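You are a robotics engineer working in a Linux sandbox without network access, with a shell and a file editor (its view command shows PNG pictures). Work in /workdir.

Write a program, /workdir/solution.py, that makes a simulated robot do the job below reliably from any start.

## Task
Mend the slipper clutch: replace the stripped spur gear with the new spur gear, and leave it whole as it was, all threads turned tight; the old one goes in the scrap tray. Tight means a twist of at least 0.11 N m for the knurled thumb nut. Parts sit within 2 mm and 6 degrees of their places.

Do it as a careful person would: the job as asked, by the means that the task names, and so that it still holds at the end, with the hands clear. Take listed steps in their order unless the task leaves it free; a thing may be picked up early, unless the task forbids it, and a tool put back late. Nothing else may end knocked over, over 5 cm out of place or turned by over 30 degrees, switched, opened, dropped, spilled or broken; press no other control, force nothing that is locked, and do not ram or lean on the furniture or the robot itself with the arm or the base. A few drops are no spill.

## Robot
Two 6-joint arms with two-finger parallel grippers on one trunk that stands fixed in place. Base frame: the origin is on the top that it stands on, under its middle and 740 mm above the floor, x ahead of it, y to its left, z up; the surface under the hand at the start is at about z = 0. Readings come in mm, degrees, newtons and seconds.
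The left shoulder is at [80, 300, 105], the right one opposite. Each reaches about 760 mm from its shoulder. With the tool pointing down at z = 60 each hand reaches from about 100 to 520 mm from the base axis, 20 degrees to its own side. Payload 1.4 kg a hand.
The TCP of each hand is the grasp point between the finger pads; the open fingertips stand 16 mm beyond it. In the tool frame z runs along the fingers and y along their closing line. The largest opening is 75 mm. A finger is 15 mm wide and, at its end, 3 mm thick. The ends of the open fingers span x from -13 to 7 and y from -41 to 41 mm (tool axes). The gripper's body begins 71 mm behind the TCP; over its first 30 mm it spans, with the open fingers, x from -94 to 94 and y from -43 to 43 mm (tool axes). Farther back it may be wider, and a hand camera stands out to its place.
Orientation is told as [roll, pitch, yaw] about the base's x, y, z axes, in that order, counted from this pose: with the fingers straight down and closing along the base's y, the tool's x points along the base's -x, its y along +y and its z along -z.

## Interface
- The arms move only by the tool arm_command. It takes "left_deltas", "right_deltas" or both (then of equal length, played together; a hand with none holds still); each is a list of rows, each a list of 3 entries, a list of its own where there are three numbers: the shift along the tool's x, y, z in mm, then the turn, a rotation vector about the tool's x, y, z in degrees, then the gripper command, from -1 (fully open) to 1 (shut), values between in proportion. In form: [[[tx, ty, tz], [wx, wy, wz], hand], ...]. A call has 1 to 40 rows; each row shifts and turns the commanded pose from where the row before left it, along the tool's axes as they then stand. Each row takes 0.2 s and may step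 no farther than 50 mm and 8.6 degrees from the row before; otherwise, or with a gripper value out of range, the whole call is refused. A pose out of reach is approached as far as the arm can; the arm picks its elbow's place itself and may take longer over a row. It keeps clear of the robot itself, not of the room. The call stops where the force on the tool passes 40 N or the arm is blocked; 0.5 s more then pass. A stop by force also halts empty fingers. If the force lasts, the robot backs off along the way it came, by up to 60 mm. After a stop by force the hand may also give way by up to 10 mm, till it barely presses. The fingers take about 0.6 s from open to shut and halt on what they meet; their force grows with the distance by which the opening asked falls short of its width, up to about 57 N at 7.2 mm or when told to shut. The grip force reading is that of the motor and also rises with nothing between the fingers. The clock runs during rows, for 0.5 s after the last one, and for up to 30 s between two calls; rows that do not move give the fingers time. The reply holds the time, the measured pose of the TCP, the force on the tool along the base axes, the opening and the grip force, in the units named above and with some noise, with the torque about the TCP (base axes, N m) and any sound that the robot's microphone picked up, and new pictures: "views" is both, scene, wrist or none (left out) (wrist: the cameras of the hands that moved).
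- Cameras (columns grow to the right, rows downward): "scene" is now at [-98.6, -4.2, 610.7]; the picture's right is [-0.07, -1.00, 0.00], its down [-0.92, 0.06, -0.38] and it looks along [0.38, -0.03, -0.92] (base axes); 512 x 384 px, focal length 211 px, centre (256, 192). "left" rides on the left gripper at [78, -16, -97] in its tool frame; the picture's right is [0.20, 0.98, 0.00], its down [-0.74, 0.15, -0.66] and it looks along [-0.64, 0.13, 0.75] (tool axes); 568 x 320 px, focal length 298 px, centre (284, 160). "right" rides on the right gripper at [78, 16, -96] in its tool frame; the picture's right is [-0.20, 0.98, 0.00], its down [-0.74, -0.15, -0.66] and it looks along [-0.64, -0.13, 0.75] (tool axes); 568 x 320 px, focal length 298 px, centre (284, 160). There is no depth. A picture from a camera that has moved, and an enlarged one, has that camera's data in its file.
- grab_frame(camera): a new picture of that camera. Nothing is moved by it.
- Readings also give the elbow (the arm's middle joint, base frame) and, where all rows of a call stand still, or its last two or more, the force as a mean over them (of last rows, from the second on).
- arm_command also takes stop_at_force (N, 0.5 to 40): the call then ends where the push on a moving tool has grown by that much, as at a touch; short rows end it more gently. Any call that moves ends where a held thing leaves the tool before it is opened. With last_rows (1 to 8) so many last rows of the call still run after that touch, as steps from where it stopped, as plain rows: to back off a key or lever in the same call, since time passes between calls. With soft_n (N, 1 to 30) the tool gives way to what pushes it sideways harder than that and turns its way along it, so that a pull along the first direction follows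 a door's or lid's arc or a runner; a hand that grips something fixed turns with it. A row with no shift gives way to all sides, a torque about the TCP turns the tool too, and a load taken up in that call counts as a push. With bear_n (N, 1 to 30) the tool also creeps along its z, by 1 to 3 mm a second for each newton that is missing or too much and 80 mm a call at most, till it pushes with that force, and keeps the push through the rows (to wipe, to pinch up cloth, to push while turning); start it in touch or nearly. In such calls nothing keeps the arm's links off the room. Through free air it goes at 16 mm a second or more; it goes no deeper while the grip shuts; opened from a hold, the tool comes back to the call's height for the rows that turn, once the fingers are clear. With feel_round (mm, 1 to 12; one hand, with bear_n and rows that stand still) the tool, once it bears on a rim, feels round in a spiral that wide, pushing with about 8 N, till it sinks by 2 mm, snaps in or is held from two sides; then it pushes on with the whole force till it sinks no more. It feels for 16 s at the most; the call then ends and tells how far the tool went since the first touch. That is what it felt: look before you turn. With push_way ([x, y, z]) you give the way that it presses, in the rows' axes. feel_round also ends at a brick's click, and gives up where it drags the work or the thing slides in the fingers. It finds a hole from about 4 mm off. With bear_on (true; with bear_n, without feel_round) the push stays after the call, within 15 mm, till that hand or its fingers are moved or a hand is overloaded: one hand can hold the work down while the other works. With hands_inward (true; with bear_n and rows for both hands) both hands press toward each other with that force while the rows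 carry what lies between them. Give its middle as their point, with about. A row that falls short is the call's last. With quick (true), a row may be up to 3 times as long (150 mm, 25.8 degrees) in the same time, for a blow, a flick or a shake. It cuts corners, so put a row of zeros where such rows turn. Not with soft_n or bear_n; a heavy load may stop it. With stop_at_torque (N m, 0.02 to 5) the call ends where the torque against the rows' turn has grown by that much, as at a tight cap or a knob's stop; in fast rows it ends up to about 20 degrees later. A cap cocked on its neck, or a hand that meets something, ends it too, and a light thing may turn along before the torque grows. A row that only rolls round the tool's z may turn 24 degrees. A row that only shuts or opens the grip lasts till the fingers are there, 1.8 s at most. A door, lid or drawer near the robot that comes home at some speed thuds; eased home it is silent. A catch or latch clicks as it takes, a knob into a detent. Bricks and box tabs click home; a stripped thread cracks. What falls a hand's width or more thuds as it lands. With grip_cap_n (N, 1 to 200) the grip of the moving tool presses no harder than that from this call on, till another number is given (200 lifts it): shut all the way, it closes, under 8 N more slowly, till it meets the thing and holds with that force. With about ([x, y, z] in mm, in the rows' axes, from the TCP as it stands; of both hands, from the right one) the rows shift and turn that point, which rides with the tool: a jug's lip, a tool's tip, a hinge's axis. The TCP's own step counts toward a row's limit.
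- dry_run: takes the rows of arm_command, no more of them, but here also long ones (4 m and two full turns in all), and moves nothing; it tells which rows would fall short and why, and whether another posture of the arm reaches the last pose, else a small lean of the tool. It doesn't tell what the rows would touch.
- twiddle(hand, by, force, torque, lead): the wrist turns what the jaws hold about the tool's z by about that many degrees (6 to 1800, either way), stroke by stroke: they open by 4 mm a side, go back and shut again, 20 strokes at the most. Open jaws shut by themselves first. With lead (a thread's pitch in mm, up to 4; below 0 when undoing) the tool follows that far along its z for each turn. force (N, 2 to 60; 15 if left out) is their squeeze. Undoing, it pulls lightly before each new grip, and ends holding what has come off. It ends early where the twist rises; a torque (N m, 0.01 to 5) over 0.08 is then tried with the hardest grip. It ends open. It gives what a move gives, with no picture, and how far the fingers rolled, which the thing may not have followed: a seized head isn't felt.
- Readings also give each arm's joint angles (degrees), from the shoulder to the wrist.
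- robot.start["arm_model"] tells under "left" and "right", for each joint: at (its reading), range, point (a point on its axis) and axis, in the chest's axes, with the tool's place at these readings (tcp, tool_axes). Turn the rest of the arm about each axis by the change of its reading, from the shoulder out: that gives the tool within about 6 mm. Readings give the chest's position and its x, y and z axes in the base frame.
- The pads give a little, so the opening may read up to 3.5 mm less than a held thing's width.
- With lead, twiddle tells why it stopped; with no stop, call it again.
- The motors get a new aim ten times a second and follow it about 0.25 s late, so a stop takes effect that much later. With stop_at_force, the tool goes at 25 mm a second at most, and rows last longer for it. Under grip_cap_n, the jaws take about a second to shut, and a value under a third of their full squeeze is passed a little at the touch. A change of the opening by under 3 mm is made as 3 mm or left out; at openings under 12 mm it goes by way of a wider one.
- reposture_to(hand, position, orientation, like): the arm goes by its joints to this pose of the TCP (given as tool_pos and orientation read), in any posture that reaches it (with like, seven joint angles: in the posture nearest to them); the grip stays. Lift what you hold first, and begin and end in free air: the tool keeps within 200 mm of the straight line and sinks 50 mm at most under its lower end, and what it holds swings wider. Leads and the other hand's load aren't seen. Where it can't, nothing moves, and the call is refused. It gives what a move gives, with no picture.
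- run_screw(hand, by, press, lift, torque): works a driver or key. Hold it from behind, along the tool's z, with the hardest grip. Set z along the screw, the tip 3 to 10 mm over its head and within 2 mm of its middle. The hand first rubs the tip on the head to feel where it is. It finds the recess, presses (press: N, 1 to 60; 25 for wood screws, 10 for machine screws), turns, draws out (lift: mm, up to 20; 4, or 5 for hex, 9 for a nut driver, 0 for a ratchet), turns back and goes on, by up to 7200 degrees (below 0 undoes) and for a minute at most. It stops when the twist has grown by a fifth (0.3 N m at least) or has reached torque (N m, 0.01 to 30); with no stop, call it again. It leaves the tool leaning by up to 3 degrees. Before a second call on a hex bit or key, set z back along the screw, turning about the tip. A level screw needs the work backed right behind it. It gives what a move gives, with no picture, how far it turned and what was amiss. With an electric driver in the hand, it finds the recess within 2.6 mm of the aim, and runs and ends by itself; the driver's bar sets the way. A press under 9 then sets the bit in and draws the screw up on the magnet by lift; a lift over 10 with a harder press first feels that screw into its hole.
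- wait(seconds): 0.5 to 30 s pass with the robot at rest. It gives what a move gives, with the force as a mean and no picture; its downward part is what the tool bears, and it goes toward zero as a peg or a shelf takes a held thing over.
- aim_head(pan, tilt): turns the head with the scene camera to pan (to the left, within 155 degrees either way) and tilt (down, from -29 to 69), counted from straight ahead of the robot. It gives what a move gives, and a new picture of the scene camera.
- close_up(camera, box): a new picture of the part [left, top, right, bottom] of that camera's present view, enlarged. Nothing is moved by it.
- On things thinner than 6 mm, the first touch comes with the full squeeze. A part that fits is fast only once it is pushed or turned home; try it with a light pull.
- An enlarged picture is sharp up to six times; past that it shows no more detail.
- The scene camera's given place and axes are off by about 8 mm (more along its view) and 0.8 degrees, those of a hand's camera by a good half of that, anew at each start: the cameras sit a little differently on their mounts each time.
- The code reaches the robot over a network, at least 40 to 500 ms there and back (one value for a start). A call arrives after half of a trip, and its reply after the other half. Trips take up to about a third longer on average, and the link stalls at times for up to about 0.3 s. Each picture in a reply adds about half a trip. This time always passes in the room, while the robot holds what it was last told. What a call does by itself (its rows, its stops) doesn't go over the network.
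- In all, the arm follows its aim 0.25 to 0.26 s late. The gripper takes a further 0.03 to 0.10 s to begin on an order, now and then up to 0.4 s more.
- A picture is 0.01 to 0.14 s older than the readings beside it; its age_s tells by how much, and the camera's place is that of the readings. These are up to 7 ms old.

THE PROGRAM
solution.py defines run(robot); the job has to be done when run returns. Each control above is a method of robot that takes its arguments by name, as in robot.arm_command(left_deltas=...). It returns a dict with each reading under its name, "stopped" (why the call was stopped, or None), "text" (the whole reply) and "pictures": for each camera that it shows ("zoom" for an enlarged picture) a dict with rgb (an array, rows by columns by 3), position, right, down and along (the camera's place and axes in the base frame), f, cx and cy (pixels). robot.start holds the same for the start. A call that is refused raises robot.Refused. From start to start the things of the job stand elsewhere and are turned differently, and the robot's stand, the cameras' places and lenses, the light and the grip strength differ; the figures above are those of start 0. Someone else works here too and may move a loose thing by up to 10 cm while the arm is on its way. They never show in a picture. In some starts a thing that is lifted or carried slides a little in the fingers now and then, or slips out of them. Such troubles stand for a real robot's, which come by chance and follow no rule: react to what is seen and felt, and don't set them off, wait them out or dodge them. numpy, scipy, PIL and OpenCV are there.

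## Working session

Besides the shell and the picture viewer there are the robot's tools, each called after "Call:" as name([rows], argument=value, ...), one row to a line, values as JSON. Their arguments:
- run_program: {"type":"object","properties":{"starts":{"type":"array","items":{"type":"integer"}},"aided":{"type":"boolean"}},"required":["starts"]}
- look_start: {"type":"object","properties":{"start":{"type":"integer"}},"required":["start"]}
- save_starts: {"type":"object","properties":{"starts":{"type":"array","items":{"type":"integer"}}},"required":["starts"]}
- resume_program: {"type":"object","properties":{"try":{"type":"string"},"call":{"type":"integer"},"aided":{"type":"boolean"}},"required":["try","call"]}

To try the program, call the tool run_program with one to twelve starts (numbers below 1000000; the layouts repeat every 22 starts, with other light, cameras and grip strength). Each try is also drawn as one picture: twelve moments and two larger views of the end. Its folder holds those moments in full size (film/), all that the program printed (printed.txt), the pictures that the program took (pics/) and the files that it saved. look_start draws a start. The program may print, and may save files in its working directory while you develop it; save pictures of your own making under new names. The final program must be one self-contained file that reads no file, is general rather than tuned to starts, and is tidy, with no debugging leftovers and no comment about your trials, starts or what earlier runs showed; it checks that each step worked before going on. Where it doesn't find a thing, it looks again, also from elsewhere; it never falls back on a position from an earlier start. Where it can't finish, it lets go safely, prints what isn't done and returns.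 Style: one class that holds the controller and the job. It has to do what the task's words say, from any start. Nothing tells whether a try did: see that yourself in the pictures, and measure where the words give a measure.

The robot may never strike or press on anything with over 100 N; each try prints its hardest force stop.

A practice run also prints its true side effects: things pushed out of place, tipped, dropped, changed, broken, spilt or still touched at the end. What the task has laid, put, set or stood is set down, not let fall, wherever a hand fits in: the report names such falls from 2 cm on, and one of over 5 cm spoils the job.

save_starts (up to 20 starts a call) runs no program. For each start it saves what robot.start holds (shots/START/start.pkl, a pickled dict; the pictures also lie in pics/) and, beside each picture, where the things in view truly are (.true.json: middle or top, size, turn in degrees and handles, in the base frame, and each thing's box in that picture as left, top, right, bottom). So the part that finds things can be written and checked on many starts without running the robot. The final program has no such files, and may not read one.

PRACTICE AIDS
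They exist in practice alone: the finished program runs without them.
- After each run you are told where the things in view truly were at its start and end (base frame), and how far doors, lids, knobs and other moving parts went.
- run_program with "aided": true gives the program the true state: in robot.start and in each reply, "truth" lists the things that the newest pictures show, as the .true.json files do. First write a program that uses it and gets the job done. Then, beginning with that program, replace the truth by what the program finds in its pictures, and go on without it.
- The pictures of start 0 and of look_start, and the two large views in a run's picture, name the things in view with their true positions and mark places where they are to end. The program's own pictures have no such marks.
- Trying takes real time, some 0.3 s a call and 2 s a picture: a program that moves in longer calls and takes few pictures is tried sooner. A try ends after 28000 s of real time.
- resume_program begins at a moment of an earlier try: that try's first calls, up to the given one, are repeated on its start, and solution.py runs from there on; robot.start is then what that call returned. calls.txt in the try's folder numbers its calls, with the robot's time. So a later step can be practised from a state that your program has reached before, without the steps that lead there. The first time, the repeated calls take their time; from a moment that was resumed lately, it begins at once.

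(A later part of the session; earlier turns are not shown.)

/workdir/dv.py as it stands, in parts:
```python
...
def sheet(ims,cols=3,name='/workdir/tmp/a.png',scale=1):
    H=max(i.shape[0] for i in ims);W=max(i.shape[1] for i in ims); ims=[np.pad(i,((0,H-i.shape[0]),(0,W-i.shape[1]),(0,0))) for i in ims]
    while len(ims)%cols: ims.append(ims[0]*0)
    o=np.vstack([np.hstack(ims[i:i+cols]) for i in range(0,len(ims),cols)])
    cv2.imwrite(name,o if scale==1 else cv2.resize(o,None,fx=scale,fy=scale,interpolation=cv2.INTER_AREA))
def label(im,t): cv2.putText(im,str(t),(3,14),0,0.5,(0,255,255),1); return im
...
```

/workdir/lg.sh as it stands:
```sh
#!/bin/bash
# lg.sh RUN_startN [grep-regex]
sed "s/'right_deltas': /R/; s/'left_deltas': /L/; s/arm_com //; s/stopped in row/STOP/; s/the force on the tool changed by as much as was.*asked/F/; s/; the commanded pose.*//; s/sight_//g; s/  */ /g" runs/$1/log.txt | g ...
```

Call:
run_program(starts=[5,8,16,18,21,11,26,28,29,31,35,36], aided=true)

```text
start 5: the program ran to its end; ended at 985 s after 968 calls; force stops 0; side effects: none; picture: runs/026_start5/film.png
truly, at the start (base frame, mm): new spur gear middle [165.0, 243.0, 24.0], turned -127.0 degrees; gear cover middle [182.0, -2.0, 92.0], turned -135.0 degrees; scrap tray top [7.0, -148.0, 4.0], turned -135.0 degrees; leaflet middle [419.0, -44.0, 133.0], turned -137.0 degrees; peg block middle [134.0, 201.0, 13.0], turned -127.0 degrees; scrap tray middle [7.0, -148.0, 13.0], turned -135.0 degrees; duct tape middle [99.0, -587.0, 24.0], turned -135.0 degrees
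truly, at the end (base frame, mm): new spur gear middle [165.0, 243.0, 24.0], turned -127.0 degrees; slipper plate middle [342.0, 231.0, 6.0], turned -82.0 degrees; slipper spring middle [206.0, 167.0, 7.0], turned -111.0 degrees; knurled thumb nut middle [259.0, 225.0, 5.0], turned -152.0 degrees; gear cover middle [313.0, 122.0, 29.0], turned -36.0 degrees; stripped spur gear middle [15.0, -148.0, 8.0], turned -41.0 degrees; scrap tray top [8.0, -145.0, 4.0], turned -135.0 degrees; peg block middle [134.0, 201.0, 13.0], turned -127.0 degrees; scrap tray middle [8.0, -145.0, 13.0], turned -135.0 degrees; leaflet middle [419.0, -44.0, 133.0], turned -137.0 degrees; duct tape middle [99.0, -587.0, 24.0], turned -135.0 degrees
Trying again: the arm was stopped on its way
Trying again: the hand met something on its way down
Trying again: the new gear is out of reach
Trying again: the new gear is out of reach
Trying again: the new gear is out of reach
Giving up: the new gear is out of reach
Not done: the new gear is not put on.
Not done: the slipper plate is not put on.
Not done: the spring is not put on.
Not done: the thumb nut is not screwed on tight.
Not done: the gear cover is not snapped on.
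calls 968

start 8: the program ran to its end; ended at 1870 s after 1472 calls; force stops 0; side effects: none; picture: runs/026_start8/film.png
truly, at the start (base frame, mm): new spur gear middle [84.0, -123.0, 24.0], turned -57.0 degrees; gear cover middle [355.0, -171.0, 92.0], turned -45.0 degrees; scrap tray top [502.0, -346.0, 4.0], turned -45.0 degrees; scrap tray middle [502.0, -346.0, 13.0], turned -45.0 degrees; leaflet middle [490.0, -3.0, 133.0], turned -48.0 degrees; peg block middle [112.0, -166.0, 13.0], turned -57.0 degrees
truly, at the end (base frame, mm): new spur gear middle [350.0, -166.0, 76.0], turned 154.0 degrees; slipper plate middle [350.0, -166.0, 86.0], turned 4.0 degrees; slipper spring middle [359.0, -364.0, 7.0], turned -82.0 degrees; knurled thumb nut middle [208.0, -97.0, 5.0], turned -79.0 degrees; gear cover middle [264.0, -297.0, 29.0], turned 2.0 degrees; stripped spur gear middle [501.0, -340.0, 8.0], turned -109.0 degrees; scrap tray top [502.0, -346.0, 4.0], turned -45.0 degrees; peg block middle [112.0, -166.0, 13.0], turned -57.0 degrees; scrap tray middle [502.0, -346.0, 13.0], turned -45.0 degrees; notebook middle [14.0, 615.0, 7.0], turned -53.0 degrees
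Trying again: the gear cover slipped out of the fingers
Trying again: the slipper plate does not sit right
Trying again: the slipper plate is out of reach
Trying again: the slipper plate is out of reach
Trying again: the slipper plate is out of reach
Trying again: the slipper plate is out of reach
Trying again: the slipper plate is out of reach
Trying again: the slipper plate is out of reach
Trying again: the slipper plate is out of reach
Trying again: the slipper plate is out of reach
Trying again: the slipper plate is out of reach
Trying again: the slipper plate is out of reach
Trying again: the slipper plate is out of reach
Trying again: the slipper plate is out of reach
Trying again: the slipper plate is out of reach
Trying again: the slipper plate is out of reach
Trying again: the slipper plate is out of reach
Trying again: the slipper plate is out of reach
Trying again: the slipper plate is out of reach
Trying again: the slipper plate is out of reach
Trying again: the slipper plate is out of reach
Trying again: the slipper plate is out of reach
Trying again: the slipper plate is out of reach
Trying again: the slipper plate is out of reach
Trying again: the slipper plate is out of reach
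Trying again: the slipper plate is out of reach
Trying again: the slipper plate is out of reach
Trying again: the slipper plate is out of reach
Trying again: the slipper plate is out of reach
Trying again: the slipper plate is out of reach
Trying again: the slipper plate is out of reach
Giving up: the slipper plate is out of reach
Not done: the slipper plate is not put on.
Not done: the spring is not put on.
Not done: the thumb nut is not screwed on tight.
Not done: the gear cover is not snapped on.
calls 1472

start 16: the program ran to its end; ended at 2697 s after 2870 calls; force stops 0; side effects: none; picture: runs/026_start16/film.png
truly, at the start (base frame, mm): new spur gear middle [413.0, 194.0, 24.0], turned -119.0 degrees; gear cover middle [182.0, -2.0, 92.0], turned -135.0 degrees; scrap tray top [7.0, -148.0, 4.0], turned -135.0 degrees; peg block middle [387.0, 148.0, 13.0], turned -119.0 degrees; leaflet middle [443.0, -119.0, 133.0], turned -123.0 degrees; scrap tray middle [7.0, -148.0, 13.0], turned -135.0 degrees; duct tape middle [99.0, -587.0, 24.0], turned -135.0 degrees
truly, at the end (base frame, mm): new spur gear middle [188.0, 3.0, 76.0], turned -157.0 degrees; slipper plate middle [188.0, 4.0, 86.0], turned 50.0 degrees; gear cover middle [247.0, 152.0, 29.0], turned -37.0 degrees; stripped spur gear middle [44.0, -169.0, 8.0], turned -115.0 degrees; scrap tray top [17.0, -159.0, 4.0], turned -139.0 degrees; scrap tray middle [17.0, -159.0, 13.0], turned -139.0 degrees; leaflet middle [443.0, -119.0, 133.0], turned -123.0 degrees; peg block middle [387.0, 148.0, 13.0], turned -119.0 degrees; duct tape middle [99.0, -587.0, 24.0], turned -135.0 degrees
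Trying again: the spring slipped out of the fingers
Trying again: the slipper plate slipped out of the fingers
Trying again: the arm was stopped on its way
Trying again: the slipper plate slipped out of the fingers
Trying again: the slipper plate does not sit right
Trying again: the slipper plate is not where it seemed to be
Trying again: the arm was stopped on its way
Trying again: the fingers missed the slipper plate
Trying again: the fingers missed the slipper plate
Trying again: the fingers missed the slipper plate
Trying again: the fingers missed the slipper plate
Trying again: the fingers missed the slipper plate
Trying again: the fingers missed the slipper plate
Trying again: the fingers missed the slipper plate
Trying again: the fingers missed the slipper plate
Trying again: the fingers missed the slipper plate
Trying again: the fingers missed the slipper plate
Trying again: the fingers missed the slipper plate
Trying again: the fingers missed the slipper plate
Trying again: the fingers missed the slipper plate
Trying again: the fingers missed the slipper plate
Trying again: the fingers missed the slipper plate
Trying again: the fingers missed the slipper plate
Trying again: the fingers missed the slipper plate
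Trying again: the fingers missed the slipper plate
Trying again: the fingers missed the slipper plate
Trying again: the fingers missed the slipper plate
Trying again: the hand met something on its way down
Trying again: the fingers missed the slipper plate
Giving up: the fingers missed the slipper plate
Not done: the slipper plate is not put on.
Not done: the spring is not put on.
Not done: the thumb nut is not screwed on tight.
Not done: the gear cover is not snapped on.
calls 2870

start 18: the program ran to its end; ended at 3035 s after 4277 calls; force stops 2, the hardest at 44 N; side effects: none; picture: runs/026_start18/film.png
truly, at the start (base frame, mm): new spur gear middle [318.0, 243.0, 24.0], turned -155.0 degrees; gear cover middle [182.0, -2.0, 92.0], turned -135.0 degrees; scrap tray top [7.0, -148.0, 4.0], turned -135.0 degrees; peg block middle [271.0, 221.0, 13.0], turned -155.0 degrees; leaflet middle [453.0, -72.0, 133.0], turned -132.0 degrees; duct tape middle [99.0, -587.0, 24.0], turned -135.0 degrees
truly, at the end (base frame, mm): new spur gear middle [187.0, 3.0, 76.0], turned 165.0 degrees; slipper plate middle [188.0, 4.0, 86.0], turned -82.0 degrees; knurled thumb nut middle [289.0, 129.0, 5.0], turned -169.0 degrees; gear cover middle [86.0, 119.0, 29.0], turned -80.0 degrees; stripped spur gear middle [21.0, -165.0, 8.0], turned -44.0 degrees; scrap tray top [5.0, -155.0, 4.0], turned -135.0 degrees; peg block middle [271.0, 221.0, 13.0], turned -155.0 degrees; scrap tray middle [5.0, -155.0, 13.0], turned -135.0 degrees; leaflet middle [448.0, -80.0, 133.0], turned -135.0 degrees; duct tape middle [99.0, -587.0, 24.0], turned -135.0 degrees
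Trying again: the slipper plate does not sit right
Trying again: the arm was stopped on its way
Trying again: the fingers missed the slipper plate
Trying again: the fingers missed the slipper plate
Trying again: the slipper plate is not between the fingers
Trying again: the fingers missed the slipper plate
Trying again: the fingers missed the slipper plate
Trying again: the fingers missed the slipper plate
Trying again: the fingers missed the slipper plate
Trying again: the arm was stopped on its way
Trying again: the fingers missed the slipper plate
Trying again: the fingers missed the slipper plate
Trying again: the fingers missed the slipper plate
Trying again: the fingers missed the slipper plate
Trying again: the fingers missed the slipper plate
Trying again: the fingers missed the slipper plate
Trying again: the slipper plate is not where it seemed to be
Trying again: the fingers missed the slipper plate
Trying again: the slipper plate is not between the fingers
Trying again: the fingers missed the slipper plate
Trying again: the slipper plate is not where it seemed to be
Trying again: the slipper plate is not between the fingers
Trying again: the slipper plate is not where it seemed to be
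Trying again: the slipper plate is not between the fingers
Trying again: the slipper plate is not between the fingers
Trying again: the hand met something on its way down
Trying again: the fingers missed the slipper plate
Trying again: the slipper plate is not between the fingers
Trying again: the slipper plate is not where it seemed to be
Trying again: the slipper plate is not between the fingers
Giving up: the slipper plate is not between the fingers
Not done: the slipper plate is not put on.
Not done: the spring is not put on.
Not done: the thumb nut is not screwed on tight.
Not done: the gear cover is not snapped on.
calls 4277

start 21: the program ran to its end; ended at 864 s after 968 calls; force stops 0; side effects: none; picture: runs/026_start21/film.png
truly, at the start (base frame, mm): new spur gear middle [154.0, 241.0, 24.0], turned -98.0 degrees; gear cover middle [182.0, -2.0, 92.0], turned -135.0 degrees; scrap tray top [7.0, -148.0, 4.0], turned -135.0 degrees; leaflet middle [435.0, -72.0, 133.0], turned -147.0 degrees; peg block middle [147.0, 189.0, 13.0], turned -98.0 degrees; scrap tray middle [7.0, -148.0, 13.0], turned -135.0 degrees; duct tape middle [99.0, -587.0, 24.0], turned -135.0 degrees
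truly, at the end (base frame, mm): new spur gear middle [154.0, 241.0, 24.0], turned -98.0 degrees; slipper plate middle [262.0, 302.0, 6.0], turned -66.0 degrees; knurled thumb nut middle [256.0, 224.0, 5.0], turned -149.0 degrees; gear cover middle [320.0, 128.0, 29.0], turned -33.0 degrees; stripped spur gear middle [16.0, -149.0, 8.0], turned -43.0 degrees; scrap tray top [8.0, -148.0, 4.0], turned -135.0 degrees; peg block middle [147.0, 189.0, 13.0], turned -98.0 degrees; scrap tray middle [8.0, -148.0, 13.0], turned -135.0 degrees; leaflet middle [435.0, -72.0, 133.0], turned -147.0 degrees; duct tape middle [99.0, -587.0, 24.0], turned -135.0 degrees
Trying again: the arm was stopped on its way
Trying again: the arm was stopped on its way
Trying again: the new gear is out of reach
Trying again: the new gear is out of reach
Trying again: the new gear is out of reach
Giving up: the new gear is out of reach
Not done: the new gear is not put on.
Not done: the slipper plate is not put on.
Not done: the spring is not put on.
Not done: the thumb nut is not screwed on tight.
Not done: the gear cover is not snapped on.
calls 968

start 11: the program ran to its end; ended at 425 s after 223 calls; force stops 0; side effects: sl block is still touched; sl spring is still touched; picture: runs/026_start11/film.png
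truly, at the start (base frame, mm): new spur gear middle [298.0, 213.0, 24.0], turned -172.0 degrees; gear cover middle [182.0, -2.0, 92.0], turned -135.0 degrees; scrap tray top [7.0, -148.0, 4.0], turned -135.0 degrees; peg block middle [246.0, 206.0, 13.0], turned -172.0 degrees; leaflet middle [424.0, -103.0, 133.0], turned -116.0 degrees; scrap tray middle [7.0, -148.0, 13.0], turned -135.0 degrees; duct tape middle [99.0, -587.0, 24.0], turned -135.0 degrees
truly, at the end (base frame, mm): new spur gear middle [298.0, 214.0, 24.0], turned -172.0 degrees; slipper plate middle [187.0, 4.0, 86.0], turned -135.0 degrees; slipper spring middle [166.0, 156.0, 18.0], turned -117.0 degrees; gear cover middle [296.0, 359.0, 29.0], turned 14.0 degrees; stripped spur gear middle [187.0, 4.0, 76.0], turned -135.0 degrees; scrap tray top [7.0, -148.0, 4.0], turned -135.0 degrees; peg block middle [246.0, 206.0, 13.0], turned -172.0 degrees; leaflet middle [424.0, -103.0, 133.0], turned -116.0 degrees; scrap tray middle [7.0, -148.0, 13.0], turned -135.0 degrees; duct tape middle [99.0, -587.0, 24.0], turned -135.0 degrees
Trying again: the spring found no footing
Trying again: the spring found no footing
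Trying again: the spring found no footing
Trying again: the spring found no footing
Trying again: the spring found no footing
Giving up: the spring found no footing
The hand is not clear: the spring found no footing
Not done: the spring is not taken off.
Not done: the slipper plate is not taken off.
Not done: the stripped gear is not put in the scrap tray.
Not done: the new gear is not put on.
Not done: the slipper plate is not put on.
Not done: the spring is not put on.
Not done: the thumb nut is not screwed on tight.
Not done: the gear cover is not snapped on.
calls 223

start 26: the program ran to its end; ended at 688 s after 867 calls; force stops 0; side effects: sl spur is still touched; picture: runs/026_start26/film.png
truly, at the start (base frame, mm): new spur gear middle [143.0, 166.0, 24.0], turned -83.0 degrees; gear cover middle [284.0, -101.0, 92.0], turned -45.0 degrees; scrap tray top [431.0, -276.0, 4.0], turned -45.0 degrees; scrap tray middle [431.0, -276.0, 13.0], turned -45.0 degrees; leaflet middle [551.0, -6.0, 133.0], turned -38.0 degrees; peg block middle [150.0, 114.0, 13.0], turned -83.0 degrees
truly, at the end (base frame, mm): new spur gear middle [209.0, 261.0, 215.0], turned 39.0 degrees; slipper plate middle [314.0, -334.0, 6.0], turned -95.0 degrees; knurled thumb nut middle [120.0, -110.0, 5.0], turned -80.0 degrees; gear cover middle [233.0, -248.0, 29.0], turned 17.0 degrees; stripped spur gear middle [427.0, -277.0, 8.0], turned -26.0 degrees; scrap tray top [431.0, -276.0, 4.0], turned -45.0 degrees; peg block middle [150.0, 114.0, 13.0], turned -83.0 degrees; scrap tray middle [431.0, -276.0, 13.0], turned -45.0 degrees
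Trying again: there is no room for the new gear
Trying again: there is no room for the new gear
Trying again: there is no room for the new gear
Trying again: there is no room for the new gear
Trying again: there is no room for the new gear
Trying again: there is no room for the new gear
Trying again: the new gear is not to be found
Trying again: the new gear is not to be found
Trying again: the new gear is not to be found
Trying again: the new gear is not to be found
Giving up: the new gear is not to be found
Not done: the new gear is not put on.
Not done: the slipper plate is not put on.
Not done: the spring is not put on.
Not done: the thumb nut is not screwed on tight.
Not done: the gear cover is not snapped on.
calls 867

start 28: the program ran to its end; ended at 2039 s after 1463 calls; force stops 1, the hardest at 42 N; side effects: none; picture: runs/026_start28/film.png
truly, at the start (base frame, mm): new spur gear middle [123.0, 60.0, 24.0], turned -38.0 degrees; gear cover middle [284.0, -171.0, 92.0], turned -45.0 degrees; scrap tray top [431.0, -346.0, 4.0], turned -45.0 degrees; scrap tray middle [431.0, -346.0, 13.0], turned -45.0 degrees; leaflet middle [472.0, 39.0, 133.0], turned -29.0 degrees; peg block middle [164.0, 28.0, 13.0], turned -38.0 degrees
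truly, at the end (base frame, mm): new spur gear middle [279.0, -166.0, 76.0], turned -59.0 degrees; slipper plate middle [279.0, -166.0, 86.0], turned 4.0 degrees; knurled thumb nut middle [130.0, -118.0, 5.0], turned -69.0 degrees; gear cover middle [246.0, -321.0, 29.0], turned -6.0 degrees; stripped spur gear middle [424.0, -348.0, 8.0], turned -36.0 degrees; scrap tray top [431.0, -346.0, 4.0], turned -45.0 degrees; scrap tray middle [431.0, -346.0, 13.0], turned -45.0 degrees; peg block middle [164.0, 28.0, 13.0], turned -38.0 degrees
Trying again: the slipper plate does not sit right
Trying again: the arm was stopped on its way
Trying again: the slipper plate is out of reach
Trying again: the slipper plate is out of reach
Trying again: the slipper plate is out of reach
Trying again: the slipper plate is out of reach
Trying again: the slipper plate is out of reach
Trying again: the slipper plate is out of reach
Trying again: the slipper plate is out of reach
Trying again: the slipper plate is out of reach
Trying again: the slipper plate is out of reach
Trying again: the slipper plate is out of reach
Trying again: the slipper plate is out of reach
Trying again: the slipper plate is out of reach
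Trying again: the slipper plate is out of reach
Trying again: the slipper plate is out of reach
Trying again: the slipper plate is out of reach
Trying again: the slipper plate is out of reach
Trying again: the slipper plate is out of reach
Trying again: the slipper plate is out of reach
Trying again: the slipper plate is out of reach
Trying again: the slipper plate is out of reach
Trying again: the slipper plate is out of reach
Trying again: the slipper plate is out of reach
Trying again: the slipper plate is out of reach
Trying again: the slipper plate is out of reach
Trying again: the slipper plate is out of reach
Trying again: the slipper plate is out of reach
Trying again: the slipper plate is out of reach
Trying again: the slipper plate is out of reach
Giving up: the slipper plate is out of reach
Not done: the slipper plate is not put on.
Not done: the spring is not put on.
Not done: the thumb nut is not screwed on tight.
Not done: the gear cover is not snapped on.
calls 1463

start 29: the program ran to its end; ended at 925 s after 509 calls; force stops 0; side effects: none; picture: runs/026_start29/film.png
truly, at the start (base frame, mm): new spur gear middle [173.0, 27.0, 24.0], turned -73.0 degrees; gear cover middle [355.0, -171.0, 92.0], turned -45.0 degrees; scrap tray top [502.0, -346.0, 4.0], turned -45.0 degrees; scrap tray middle [502.0, -346.0, 13.0], turned -45.0 degrees; leaflet middle [507.0, -7.0, 133.0], turned -40.0 degrees; peg block middle [188.0, -23.0, 13.0], turned -73.0 degrees
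truly, at the end (base frame, mm): new spur gear middle [350.0, -166.0, 76.0], turned -109.0 degrees; slipper plate middle [350.0, -166.0, 86.0], turned 5.0 degrees; knurled thumb nut middle [186.0, -172.0, 5.0], turned -83.0 degrees; gear cover middle [277.0, -302.0, 29.0], turned -1.0 degrees; stripped spur gear middle [507.0, -337.0, 8.0], turned -130.0 degrees; scrap tray top [502.0, -346.0, 4.0], turned -45.0 degrees; leaflet middle [507.0, -7.0, 133.0], turned -40.0 degrees; peg block middle [188.0, -23.0, 13.0], turned -73.0 degrees; scrap tray middle [502.0, -346.0, 13.0], turned -45.0 degrees
Trying again: the slipper plate does not sit right
Trying again: the fingers missed the slipper plate
Trying again: the fingers missed the slipper plate
Trying again: the fingers missed the slipper plate
Trying again: the fingers missed the slipper plate
Giving up: the fingers missed the slipper plate
Not done: the slipper plate is not put on.
Not done: the spring is not put on.
Not done: the thumb nut is not screwed on tight.
Not done: the gear cover is not snapped on.
calls 509

start 31: the program ran to its end; ended at 1757 s after 1846 calls; force stops 0; side effects: none; picture: runs/026_start31/film.png
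truly, at the start (base frame, mm): new spur gear middle [127.0, -76.0, 24.0], turned -79.0 degrees; gear cover middle [355.0, -171.0, 92.0], turned -45.0 degrees; scrap tray top [502.0, -346.0, 4.0], turned -45.0 degrees; scrap tray middle [502.0, -346.0, 13.0], turned -45.0 degrees; peg block middle [138.0, -127.0, 13.0], turned -79.0 degrees; leaflet middle [561.0, 26.0, 133.0], turned -53.0 degrees
truly, at the end (base frame, mm): new spur gear middle [350.0, -166.0, 76.0], turned -115.0 degrees; slipper plate middle [350.0, -166.0, 86.0], turned 6.0 degrees; slipper spring middle [338.0, -399.0, 7.0], turned -88.0 degrees; gear cover middle [268.0, -300.0, 29.0], turned 0.0 degrees; stripped spur gear middle [500.0, -334.0, 8.0], turned -130.0 degrees; scrap tray top [496.0, -345.0, 4.0], turned -45.0 degrees; peg block middle [138.0, -127.0, 13.0], turned -79.0 degrees; scrap tray middle [496.0, -345.0, 13.0], turned -45.0 degrees; notebook middle [14.0, 615.0, 7.0], turned -53.0 degrees
Trying again: the slipper plate does not sit right
Trying again: the slipper plate is out of reach
Trying again: the slipper plate is out of reach
Trying again: the slipper plate is out of reach
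Trying again: the slipper plate is out of reach
Trying again: the slipper plate is out of reach
Trying again: the slipper plate is out of reach
Trying again: the slipper plate is out of reach
Trying again: the slipper plate is out of reach
Trying again: the slipper plate is out of reach
Trying again: the slipper plate is out of reach
Trying again: the slipper plate is out of reach
Trying again: the slipper plate is out of reach
Trying again: the slipper plate is out of reach
Trying again: the slipper plate is out of reach
Trying again: the slipper plate is out of reach
Trying again: the slipper plate is out of reach
Trying again: the slipper plate is out of reach
Trying again: the slipper plate is out of reach
Trying again: the slipper plate is out of reach
Trying again: the slipper plate is out of reach
Trying again: the slipper plate is out of reach
Trying again: the slipper plate is out of reach
Trying again: the slipper plate is out of reach
Trying again: the slipper plate is out of reach
Trying again: the slipper plate is out of reach
Trying again: the slipper plate is out of reach
Trying again: the slipper plate is out of reach
Trying again: the slipper plate is out of reach
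Trying again: the slipper plate is out of reach
Trying again: the slipper plate is out of reach
Trying again: the slipper plate is out of reach
Trying again: the slipper plate is out of reach
Trying again: the slipper plate is out of reach
Trying again: the slipper plate is out of reach
Trying again: the slipper plate is out of reach
Trying again: the slipper plate is out of reach
Trying again: the slipper plate is out of reach
Trying again: the slipper plate is out of reach
Trying again: the slipper plate is out of reach
Giving up: the slipper plate is out of reach
Not done: the slipper plate is not put on.
Not done: the spring is not put on.
Not done: the thumb nut is not screwed on tight.
Not done: the gear cover is not snapped on.
calls 1846

start 35: the program ran to its end; ended at 4805 s after 5391 calls; force stops 1, the hardest at 42 N; side effects: none; picture: runs/026_start35/film.png
truly, at the start (base frame, mm): new spur gear middle [186.0, 41.0, 24.0], turned -76.0 degrees; gear cover middle [320.0, -207.0, 92.0], turned -45.0 degrees; scrap tray top [467.0, -382.0, 4.0], turned -45.0 degrees; scrap tray middle [467.0, -382.0, 13.0], turned -45.0 degrees; leaflet middle [564.0, -51.0, 133.0], turned -39.0 degrees; peg block middle [198.0, -10.0, 13.0], turned -76.0 degrees
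truly, at the end (base frame, mm): new spur gear middle [314.0, -201.0, 76.0], turned -111.0 degrees; slipper plate middle [315.0, -202.0, 86.0], turned 5.0 degrees; knurled thumb nut middle [161.0, -155.0, 5.0], turned -71.0 degrees; gear cover middle [286.0, -376.0, 29.0], turned -20.0 degrees; stripped spur gear middle [465.0, -379.0, 8.0], turned -41.0 degrees; scrap tray top [466.0, -385.0, 4.0], turned -45.0 degrees; peg block middle [198.0, -10.0, 13.0], turned -76.0 degrees; scrap tray middle [466.0, -385.0, 13.0], turned -45.0 degrees; notebook middle [-21.0, 580.0, 7.0], turned -53.0 degrees
is out of reach
Trying again: the slipper plate is out of reach
Trying again: the slipper plate is out of reach
Trying again: the slipper plate is out of reach
Trying again: the slipper plate is out of reach
Trying again: the slipper plate is out of reach
Trying again: the slipper plate is out of reach
Trying again: the slipper plate is out of reach
Trying again: the slipper plate is out of reach
Trying again: the slipper plate is out of reach
Trying again: the slipper plate is out of reach
Trying again: the slipper plate is out of reach
Trying again: the slipper plate is out of reach
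Trying again: the slipper plate is out of reach
Trying again: the slipper plate is out of reach
Trying again: the slipper plate is out of reach
Trying again: the slipper plate is out of reach
Trying again: the slipper plate is out of reach
Trying again: the slipper plate is out of reach
Trying again: the slipper plate is out of reach
Trying again: the slipper plate is out of reach
Trying again: the slipper plate is out of reach
Trying again: the slipper plate is out of reach
Trying again: the slipper plate is out of reach
Trying again: the slipper plate is out of reach
Trying again: the slipper plate is out of reach
Trying again: the slipper plate is out of reach
Trying again: the slipper plate is out of reach
Trying again: the slipper plate is out of reach
Trying again: the slipper plate is out of reach
Trying again: the slipper plate is out of reach
Trying again: the slipper plate is out of reach
Trying again: the slipper plate is out of reach
Trying again: the slipper plate is out of reach
Trying again: the slipper plate is out of reach
Trying again: the slipper plate is out of reach
Trying again: the slipper plate is out of reach
Trying again: the slipper plate is out of reach
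Trying again: the slipper plate is out of reach
Trying again: the slipper plate is out of reach
Trying again: the slipper plate is out of reach
Trying again: the slipper plate is out of reach
Trying again: the slipper plate is out of reach
Trying again: the slipper plate is out of reach
Trying again: the slipper plate is out of reach
Trying again: the slipper plate is out of reach
Trying again: the slipper plate is out of reach
Trying again: the slipper plate is out of reach
Giving up: the slipper plate is out of reach
Not done: the slipper plate is not put on.
Not done: the spring is not put on.
Not done: the thumb nut is not screwed on tight.
Not done: the gear cover is not snapped on.
calls 5391

start 36: the program ran to its end; ended at 996 s after 541 calls; force stops 0; side effects: none; picture: runs/026_start36/film.png
truly, at the start (base frame, mm): new spur gear middle [177.0, 37.0, 24.0], turned -38.0 degrees; gear cover middle [355.0, -171.0, 92.0], turned -45.0 degrees; scrap tray top [502.0, -346.0, 4.0], turned -45.0 degrees; scrap tray middle [502.0, -346.0, 13.0], turned -45.0 degrees; peg block middle [218.0, 5.0, 13.0], turned -38.0 degrees; leaflet middle [590.0, -23.0, 133.0], turned -26.0 degrees
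truly, at the end (base frame, mm): new spur gear middle [350.0, -167.0, 76.0], turned -74.0 degrees; slipper plate middle [350.0, -166.0, 86.0], turned 6.0 degrees; slipper spring middle [348.0, -336.0, 7.0], turned -76.0 degrees; knurled thumb nut middle [189.0, -103.0, 5.0], turned -72.0 degrees; gear cover middle [255.0, -290.0, 29.0], turned 2.0 degrees; stripped spur gear middle [497.0, -331.0, 8.0], turned -84.0 degrees; scrap tray top [502.0, -346.0, 4.0], turned -45.0 degrees; peg block middle [218.0, 5.0, 13.0], turned -38.0 degrees; leaflet middle [590.0, -23.0, 133.0], turned -26.0 degrees; scrap tray middle [502.0, -346.0, 13.0], turned -45.0 degrees
Trying again: the slipper plate does not sit right
Trying again: the slipper plate is not between the fingers
Trying again: the fingers missed the slipper plate
Trying again: the fingers missed the slipper plate
Trying again: the fingers missed the slipper plate
Giving up: the fingers missed the slipper plate
Not done: the slipper plate is not put on.
Not done: the spring is not put on.
Not done: the thumb nut is not screwed on tight.
Not done: the gear cover is not snapped on.
calls 541
```

```bash
cd /workdir; for s in 8 16 18 28 29 31 35 36; do W=150 ./lg.sh 026_start$s 'on_shaft<let_go' | cut -d' ' -f3,5- | head -3; done; W=200 ./lg.sh 026_start29 | grep -A28 -m1 '!!! slide_on' | grep -v dry_run
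```

```text
f062 share 0.92 moved [-0.06 -0.04 -0.2 -0.13 -0.07 0. ] at [ 344.1 -157.7 71.8 -44.2]
f073 share 0.17 moved [-0.15 0.22 8.52 0.02 0.12 0. ] at [ 344.2 -157.6 88.5 -44.1]
f078 share 0.88 moved [-0.19 0.12 -0.13 0.1 -0.1 -0. ] at [ 192.6 -2.8 71.9 -137.1]
f087 share 0.12 moved [-0.02 0.06 4.73 0.02 0.05 0. ] at [ 192.1 -2.7 84.7 -137.1]
f067 share 0.91 moved [-0.33 0.22 -0.43 0.11 -0.12 -0. ] at [ 188.2 2.4 71.6 -135.5]
f076 share 0.11 moved [-0.06 0.07 5.2 0.02 0.02 -0. ] at [ 188. 2.6 85.2 -135.6]
f057 share 0.92 moved [-0.09 -0.07 -0.6 -0.04 -0.11 0. ] at [ 281.6 -160.1 71.4 -44.6]
f066 share 0.14 moved [-0.11 0.15 5.54 0.08 0.06 -0. ] at [ 281.9 -160.6 85.5 -44.7]
f056 share 0.92 moved [-0.1 0.21 0.13 -0.03 -0.13 -0. ] at [ 351.9 -179.3 72.1 -47.2]
f065 share 0.16 moved [ 0.14 0.06 8.53 0.07 -0.06 0. ] at [ 351.7 -179.5 88.5 -47.2]
f056 share 0.92 moved [-0.12 -0.12 -0.9 0.17 -0.25 -0. ] at [ 363.6 -175.1 71.1 -46.9]
f065 share 0.17 moved [-0. 0.11 6.91 0.09 0.04 -0. ] at [ 363.9 -174.7 86.9 -46.9]
f058 share 0.93 moved [-0.26 0.2 -0.85 0. -0.19 -0. ] at [ 315.7 -207.5 71.1 -46.1]
f067 share 0.17 moved [-0.24 0.3 8.66 0.15 0.1 0. ] at [ 315.3 -207.5 88.6 -46.1]
f059 share 0.92 moved [ 0.01 -0.15 0.04 -0. -0.09 -0. ] at [ 348.6 -171.5 72. -45.7]
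f068 share 0.16 moved [ 0. 0.14 8.99 0.09 -0.06 -0. ] at [ 349. -171.2 89. -45.7]
[267 541s] !!! slide_on the slipper plate does not sit right
[267 541s] >>> work_with right
[267 541s] <<< work_with (array([-2.19, -0.02, 0.05, 1.05, 0.76, -1.1 ]), array([ 0.16, -1.81, 9.43, 0.1 , -0.09, 0.24]), array([ 351.5 , -179.4 , -0. , -0.01, 0.01, -47.17]))
[267 541s] CHECKPOINT recover
[267 541s] >>> recover slipper plate
[268 544s] {R4} [351.5, -165.2, 148.4] [1.2, -0.7, 23.1] F [-0.9, 0.2, -0.2] T [-0.02, 0.01, -0.01] w 29.5 0.0 
[270 546s] {R2} [349.9, -165.7, 147.9] [0.6, -0.8, 23.2] F [-0.1, -0.3, -1.0] T [-0.02, 0.03, 0.04] w 29.5 0.1 
[271 546s] f066 clutch share 0.74 moved [-0.58 0.93 0.06 0.16 -0. 0.17] at [ 352. -178.2 0.1 -47. ]
[271 546s] >>> on_shaft slipper plate
[272 546s] f067 on_shaft<recover share 0.17 moved [-0.11 0.19 7.97 0.15 0.03 -0. ] at [ 351.4 -179.1 88. -47.1]
[272 546s] <<< on_shaft None
[272 546s] >>> on_shaft slipper plate
[273 546s] f068 on_shaft<recover share 0.16 moved [-0.11 0.12 3.18 0.14 0.06 -0. ] at [ 351.4 -179.2 88.2 -47.1]
[273 546s] <<< on_shaft None
[273 546s] >>> on_shaft slipper plate
[274 546s] f069 on_shaft<recover share 0.16 moved [-0.23 0.09 -1.54 -0.08 0.09 -0. ] at [ 351.3 -179.1 88.5 -47.1]
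[274 546s] <<< on_shaft None
[274 546s] >>> on_shaft slipper plate
[275 546s] f070 on_shaft<recover share 0.17 moved [-0.12 -0.02 -6.35 -0.05 0.04 0. ] at [ 351.3 -179.3 88.7 -47.1]
[275 546s] <<< on_shaft None
[275 546s] >>> on_shaft slipper plate
[276 546s] f071 on_shaft<recover share 0.16 moved [ -0.08 -0.13 -10.99 -0.15 0.07 0. ] at [ 351.2 -179.4 89. -47.1]
[276 546s] <<< on_shaft None
[276 546s] >>> on_shaft slipper plate
[277 546s] f072 on_shaft<recover share 0.05 moved [ 0.12 -0.21 -10.02 -0.09 0.05 0. ] at [ 351.3 -179.6 95. -47.1]
[277 546s] <<< on_shaft None
[277 546s] >>> on_shaft slipper plate
[278 546s] f073 on_shaft<recover share 0.04 moved [ 0.05 -0.04 -5.58 0.02 0.11 -0. ] at [ 351.4 -179.4 104.4 -47.1]
```

```bash
cd /workdir && W=260 ./lg.sh 026_start5 | grep -B22 -A6 -m1 '!!! ' | cut -c1-260;  W=260 ./lg.sh 026_start5 '!!!|STOP.*body|short'|head -20
```

```text
[230 436s] f054 seek<scrap share 0.72 moved [ 0.32 -0.97 0.3 0.21 0.08 -0. ] at [ 6.2 -152.2 6.6 -0. ]
[230 436s] <<< seek [ 6.23 -152.19 6.64 0. 0. -0. ]
[230 436s] CHECKPOINT gear
[230 436s] >>> handle left new gear
[230 436s] >>> work_with left
[231 436s] dry_run {R13} ['every row is in reach']
[232 442s] {R16} [-0.5, -148.6, 231.6] [2.5, -31.5, 106.6] F [-1.5, -1.0, -2.2] T [0.02, -0.02, -0.05] w 57.0 0.1 
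[233 446s] {R15} [221.6, -293.1, 231.7] [3.3, -31.7, -3.2] F [0.2, -0.6, -1.3] T [0.0, -0.02, 0.01] w 57.0 0.2 
[234 448s] {L10} [119.4, 163.2, 223.0] [2.3, -28.4, -71.6] F [0.1, -0.4, 1.1] T [0.01, 0.01, 0.01] w 30.6 0.2 
[234 448s] <<< work_with (array([-0.46, 0.14, 0.58, -0.26, -0.85, 2.98]), array([-0.12, 0.56, 8.27, -0.28, 0.4 , 0.04]), array([ 189.73, 2.24, 0. , -0.12, 0.01, -134.52]))
[234 448s] >>> pick_up new gear
[235 450s] {L4} [119.1, 163.0, 223.0] [2.2, -28.4, -71.3] F [0.1, 0.1, 0.5] T [0.01, 0.02, -0.03] w 60.6 0.0 
[236 450s] dry_run {L20} []
[237 450s] dry_run {L20} []
[238 450s] dry_run {L19} []
[239 450s] dry_run {L20} []
[240 450s] dry_run {L20} []
[241 450s] dry_run {L19} []
[242 450s] dry_run {L20} ['every row is in reach']
[243 457s] {L21} [162.1, 250.2, 84.2] [0.8, -0.5, -6.2] F [0.0, 0.4, -0.8] T [0.02, 0.01, -0.02] w 60.6 0.1 
[244 457s] f055 home_in share 1.00 moved [ 1.84 -3.74 -4.88 0.03 0.06 -0. ] at [163.5 242.8 15.7 -0. ]
[245 459s] {L13} [162.2, 250.1, 79.5] [0.9, -0.1, -19.0] F [-0.5, 0.3, 0.6] T [0.03, 0.02, 0.03] w 60.6 0.2 
[245 459s] !!! pick_up the arm was stopped on its way
[245 459s] >>> work_with left
[245 459s] <<< work_with (array([-0.46, 0.15, 0.57, -0.26, -0.85, 2.98]), array([-0.11, 0.56, 8.27, -0.28, 0.4 , 0.04]), array([ 189.76, 2.21, 0. , -0.12, 0.01, -134.52]))
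[245 459s] CHECKPOINT recover
[245 459s] >>> recover new gear
[246 460s] {L4} [162.4, 250.6, 150.9] [0.5, -2.0, -19.0] F [-0.5, -0.4, -1.3] T [0.01, -0.02, 0.0] w 60.6 0.0 
[247 462s] {L4} [162.0, 250.5, 151.4] [0.5, -2.1, -19.3] F [-0.5, 0.5, -0.7] T [-0.02, 0.02, 0.0] w 74.6 0.1 
[245 459s] !!! pick_up the arm was stopped on its way
[447 587s] !!! pick_up the hand met something on its way down
[578 615s] !!! pick_up the new gear is out of reach
[707 726s] !!! pick_up the new gear is out of reach
[836 822s] !!! pick_up the new gear is out of reach
[965 914s] !!! pick_up the new gear is out of reach
[965 914s] !!! handle the new gear is out of reach
```

```bash
cd /workdir && python3 - <<'E'
import cv2,dv
ims=[cv2.imread(f) for f in ['runs/026_start29/f065.jpg','runs/026_start29/f064.jpg','runs/026_start16/f087.jpg','runs/026_start8/f073.jpg','runs/026_start29/f056.jpg','runs/026_start18/f076.jpg']]
dv.sheet(ims,3)
E
sed -n 243,246p runs/026_start5/calls.txt | cut -c1-400; grep -a '^\[24[2-5] ' runs/026_start5/log.txt | cut -c1-500;  W=230 ./lg.sh 026_start5 | awk '/^\[248 /,/^\[448 /' | grep -v 'dry_run.*\[\]' | cut -c1-230
```

```text
243 457.1 s arm_command
244 457.2 s close_up
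245 458.7 s arm_command
246 460.2 s arm_command
[242 450s] dry_run {'left_deltas': 20} ['every row is in reach']
[243 457s] arm_com {'left_deltas': 21} [162.1, 250.2, 84.2] [0.8, -0.5, -6.2] F [0.0, 0.4, -0.8] T [0.02, 0.01, -0.02] w 60.6 0.1  
[244 457s] f055 home_in share 1.00 moved [ 1.84 -3.74 -4.88  0.03  0.06 -0.  ] at [163.5 242.8  15.7  -0. ]
[245 459s] arm_com {'left_deltas': 13} [162.2, 250.1, 79.5] [0.9, -0.1, -19.0] F [-0.5, 0.3, 0.6] T [0.03, 0.02, 0.03] w 60.6 0.2  
[245 459s] !!! pick_up the arm was stopped on its way
[245 459s] >>> work_with left
[245 459s] <<< work_with (array([-0.46,  0.15,  0.57, -0.26, -0.85,  2.98]), array([-0.11,  0.56,  8.27, -0.28,  0.4 ,  0.04]), array([ 189.76,    2.21,    0.  ,   -0.12,    0.01, -134.52]))
[245 459s] CHECKPOINT recover
[245 459s] >>> recover new gear
[248 462s] dry_run {L5} ['every row is in reach']
[249 464s] {L5} [192.6, 230.2, 154.5] [0.9, -0.2, -32.5] F [-1.4, 1.5, -2.2] T [0.03, -0.03, -0.01] w 74.6 0.0 
[249 464s] >>> seek new gear
[254 464s] <<< seek None
[261 464s] dry_run {L6} ['every row is in reach']
[262 472s] {L5} [192.3, 230.7, 222.4] [2.6, -28.4, -33.1] F [0.6, -1.9, 0.6] T [0.05, 0.07, 0.04] w 74.6 0.0 
[263 473s] {L5} [209.4, 301.6, 222.5] [2.6, -28.2, -4.6] F [-1.4, -0.8, -0.5] T [0.01, 0.03, 0.01] w 74.6 0.1 
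[263 473s] >>> map_table
[264 474s] aim_hea {'pan': 0, 'tilt': 62} [209.2, 302.1, 222.7] [2.6, -28.5, -4.5] F [0.3, -0.5, 1.1] T [0.02, 0.0, 0.01] w 74.6 0.1 
[264 474s] <<< map_table True
[264 474s] >>> seek new gear
[266 474s] f056 seek<seek_in_scene share 0.96 moved [-0.4 -1.19 0.9 0.02 -0.02 0. ] at [163.3 248.2 16.6 0. ]
[266 474s] <<< seek [163.35 248.22 16.6 0. 0. 0. ]
[266 474s] >>> work_with left
[267 479s] {L10} [120.9, 162.1, 223.6] [2.6, -28.7, -71.7] F [0.9, 0.0, -0.8] T [0.01, 0.0, -0.03] w 74.6 0.1 
[267 479s] <<< work_with (array([-0.46, 0.15, 0.57, -0.26, -0.85, 2.98]), array([-0.11, 0.56, 8.27, -0.28, 0.4 , 0.04]), array([ 189.76, 2.21, 0. , -0.12, 0.01, -134.52]))
[267 479s] >>> pick_up new gear
[268 480s] {L4} [121.0, 161.9, 223.9] [2.7, -28.5, -71.7] F [1.1, 0.2, 0.4] T [-0.01, 0.02, -0.02] w 60.6 0.1 
[440 480s] dry_run {L18} ['every row is in reach']
[441 581s] {L13} [168.5, 249.2, 81.3] [1.3, 0.0, -80.1] F [-0.6, -1.0, 1.6] T [0.05, 0.06, -0.01] w 60.6 0.2 
[442 581s] f057 home_in share 0.99 moved [ 1.52 -5.83 0.1 0.02 0.03 -0.04] at [164.9 242.4 16.7 -0. ]
[443 584s] {L6} [170.9, 239.5, 53.2] [1.1, 0.6, -126.0] F [1.4, -0.7, 0.9] T [0.02, 0.01, 0.01] w 60.6 0.1 
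[444 584s] {L2, 'stop_at_force': 5} [170.9, 239.5, 53.2] [1.1, 0.6, -126.0] F [1.7, -0.5, 0.7] T [0.01, 0.0, 0.03] w 60.6 0.1 
[445 585s] {L3, 'stop_at_force': 9} [170.9, 239.5, 53.1] [1.1, 0.6, -126.0] F [0.1, -1.0, 1.5] T [0.03, 0.06, 0.02] w 60.6 0.1 
[446 586s] {L3, 'stop_at_force': 14} [170.9, 239.6, 53.1] [1.1, 0.6, -126.0] F [1.0, -0.6, 0.8] T [0.02, 0.03, 0.01] w 60.6 0.0 
[447 587s] {L3, 'stop_at_force': 14} [170.9, 239.6, 53.1] [1.1, 0.7, -126.0] F [1.5, -0.2, 2.1] T [0.03, 0.08, 0.01] w 60.6 0.2 
[447 587s] !!! pick_up the hand met something on its way down
[447 587s] >>> work_with left
[447 587s] <<< work_with (array([-0.49, 0.14, 0.58, -0.27, -0.85, 2.98]), array([-0.12, 0.56, 8.27, -0.28, 0.4 , 0.04]), array([ 189.92, 2.33, 0. , -0.12, 0.01, -134.48]))
[447 587s] CHECKPOINT recover
[447 587s] >>> recover new gear
[448 590s] {L6} [169.8, 239.9, 152.5] [10.7, 1.7, -126.5] F [0.0, 0.9, -1.5] T [0.02, -0.03, -0.04] w 60.6 0.2 
```

View /workdir/tmp/a.png

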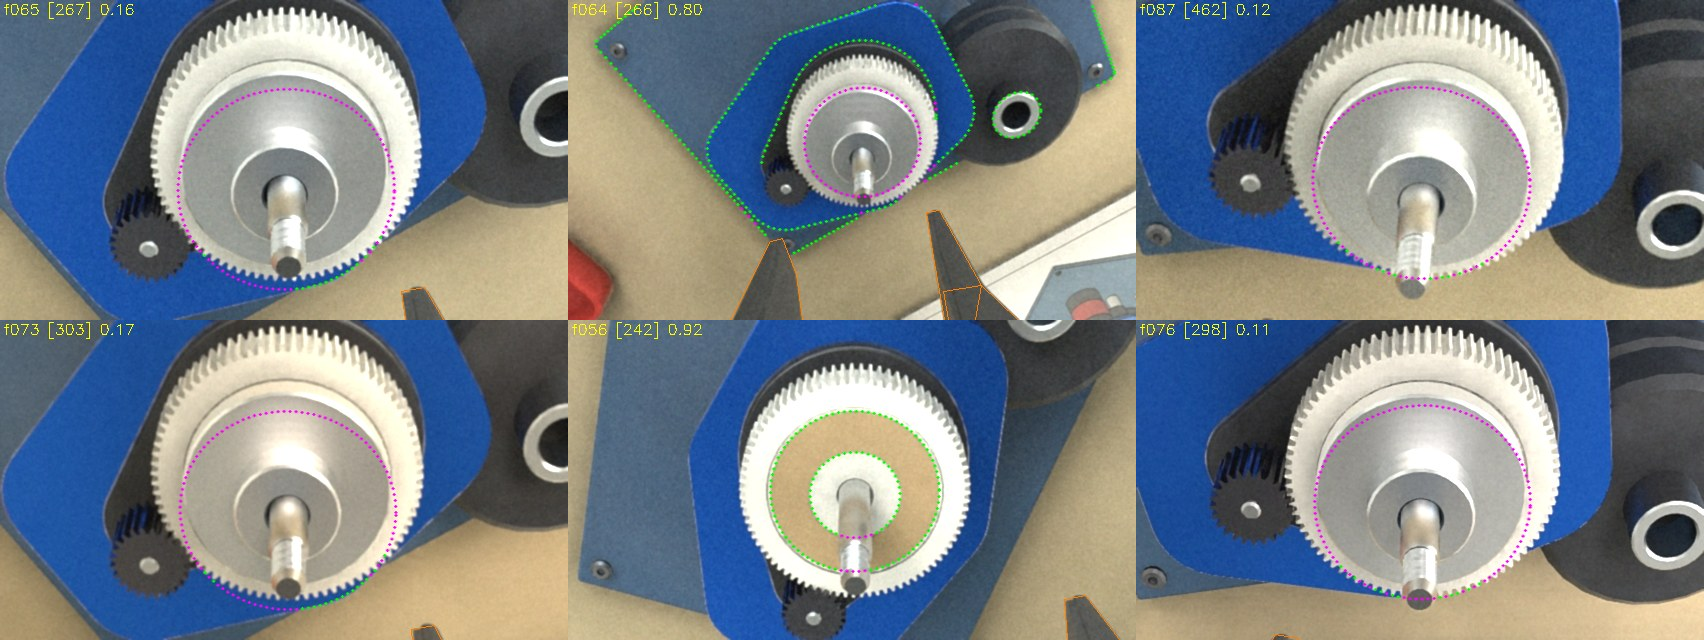

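```bash
cd /workdir && ls runs/026_start11/map* runs/026_start26/map* | tr '\n' ' '; python3 - <<'E'
import cv2,dv,glob,re
fs=[]
for s in (11,26):
    g=sorted(glob.glob(f'runs/026_start{s}/map*.png'),key=lambda f:int(re.findall(r'map(\d+)',f)[0]))
    fs+= [g[0],g[3],g[5]] if s==11 else [g[0],g[6],g[7]]
dv.sheet([dv.label(cv2.imread(f),f[5:]) for f in fs],2,scale=0.9)
E
W=200 ./lg.sh 026_start26 | grep -B14 -m1 '!!! '
```

```text
runs/026_start11/map1.png runs/026_start11/map139.png runs/026_start11/map159.png runs/026_start11/map168.png runs/026_start11/map178.png runs/026_start11/map188.png runs/026_start11/map197.png runs/026_start11/map206.png runs/026_start11/map215.png runs/026_start11/map36.png runs/026_start11/map4.png runs/026_start11/map7.png runs/026_start26/map1.png runs/026_start26/map141.png runs/026_start26/map164.png runs/026_start26/map187.png runs/026_start26/map258.png runs/026_start26/map262.png runs/026_start26/map266.png runs/026_start26/map270.png runs/026_start26/map274.png runs/026_start26/map278.png runs/026_start26/map302.png runs/026_start26/map333.png runs/026_start26/map366.png runs/026_start26/map4.png runs/026_start26/map417.png runs/026_start26/map42.png runs/026_start26/map448.png runs/026_start26/map480.png runs/026_start26/map531.png runs/026_start26/map577.png runs/026_start26/map610.png runs/026_start26/map661.png runs/026_start26/map691.png runs/026_start26/map7.png runs/026_start26/map721.png runs/026_start26/map769.png runs/026_start26/map799.png runs/026_start26/map833.png [253 422s] f057 pick_up share 0.96 moved [ 0.81 -2.95 0.97 -0.17 0.02 -0.84] at [144.7 165.8 17.4 -0.8]
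[254 423s] {L2, 'stop_at_force': 5} [144.9, 162.2, 37.1] [0.2, -0.9, -133.1] F [-0.8, 1.1, -0.2] T [0.03, -0.02, 0.0] w 61.0 0.1 
[255 425s] TRUTH new spur gear ([143.0, 166.0, 24.0], -83.0, 0) -> ([144.0, 166.0, 24.0], -83.0, 1)
[255 425s] {L6, 'grip_cap_n': 40} [145.2, 162.5, 37.1] [0.2, -0.9, -133.0] F [0.1, -0.7, 0.3] T [0.02, -0.04, 0.01] w 42.0 40.4 
[256 428s] {L12} [147.1, 163.3, 48.8] [-1.0, -0.5, -33.5] F [-0.4, -0.5, 0.8] T [0.02, -0.03, -0.02] w 42.0 40.2 
[257 428s] f058 held<pick_up share 0.94 moved [-0.41 0.12 0.45 -0.58 -0.03 -0. ] at [ -0.7 0.2 16.1 -132.6]
[257 428s] f059 held<pick_up share 0.95 moved [-0.16 0.52 1.09 -0.59 -0.03 -0. ] at [ -0.2 0.1 15.5 -132.6]
[257 428s] >>> lay_aside new gear
[257 428s] >>> map_table
[258 429s] aim_hea {'pan': 0, 'tilt': 62} [147.2, 163.4, 48.8] [-0.9, -0.5, -33.6] F [1.0, -0.8, -0.1] T [-0.02, -0.02, -0.02] w 42.0 40.3 
[258 429s] <<< map_table True
[259 429s] dry_run {L22} []
[260 429s] dry_run {L23} []
[261 429s] dry_run {L25} []
[261 429s] !!! lay_aside there is no room for the new gear
```

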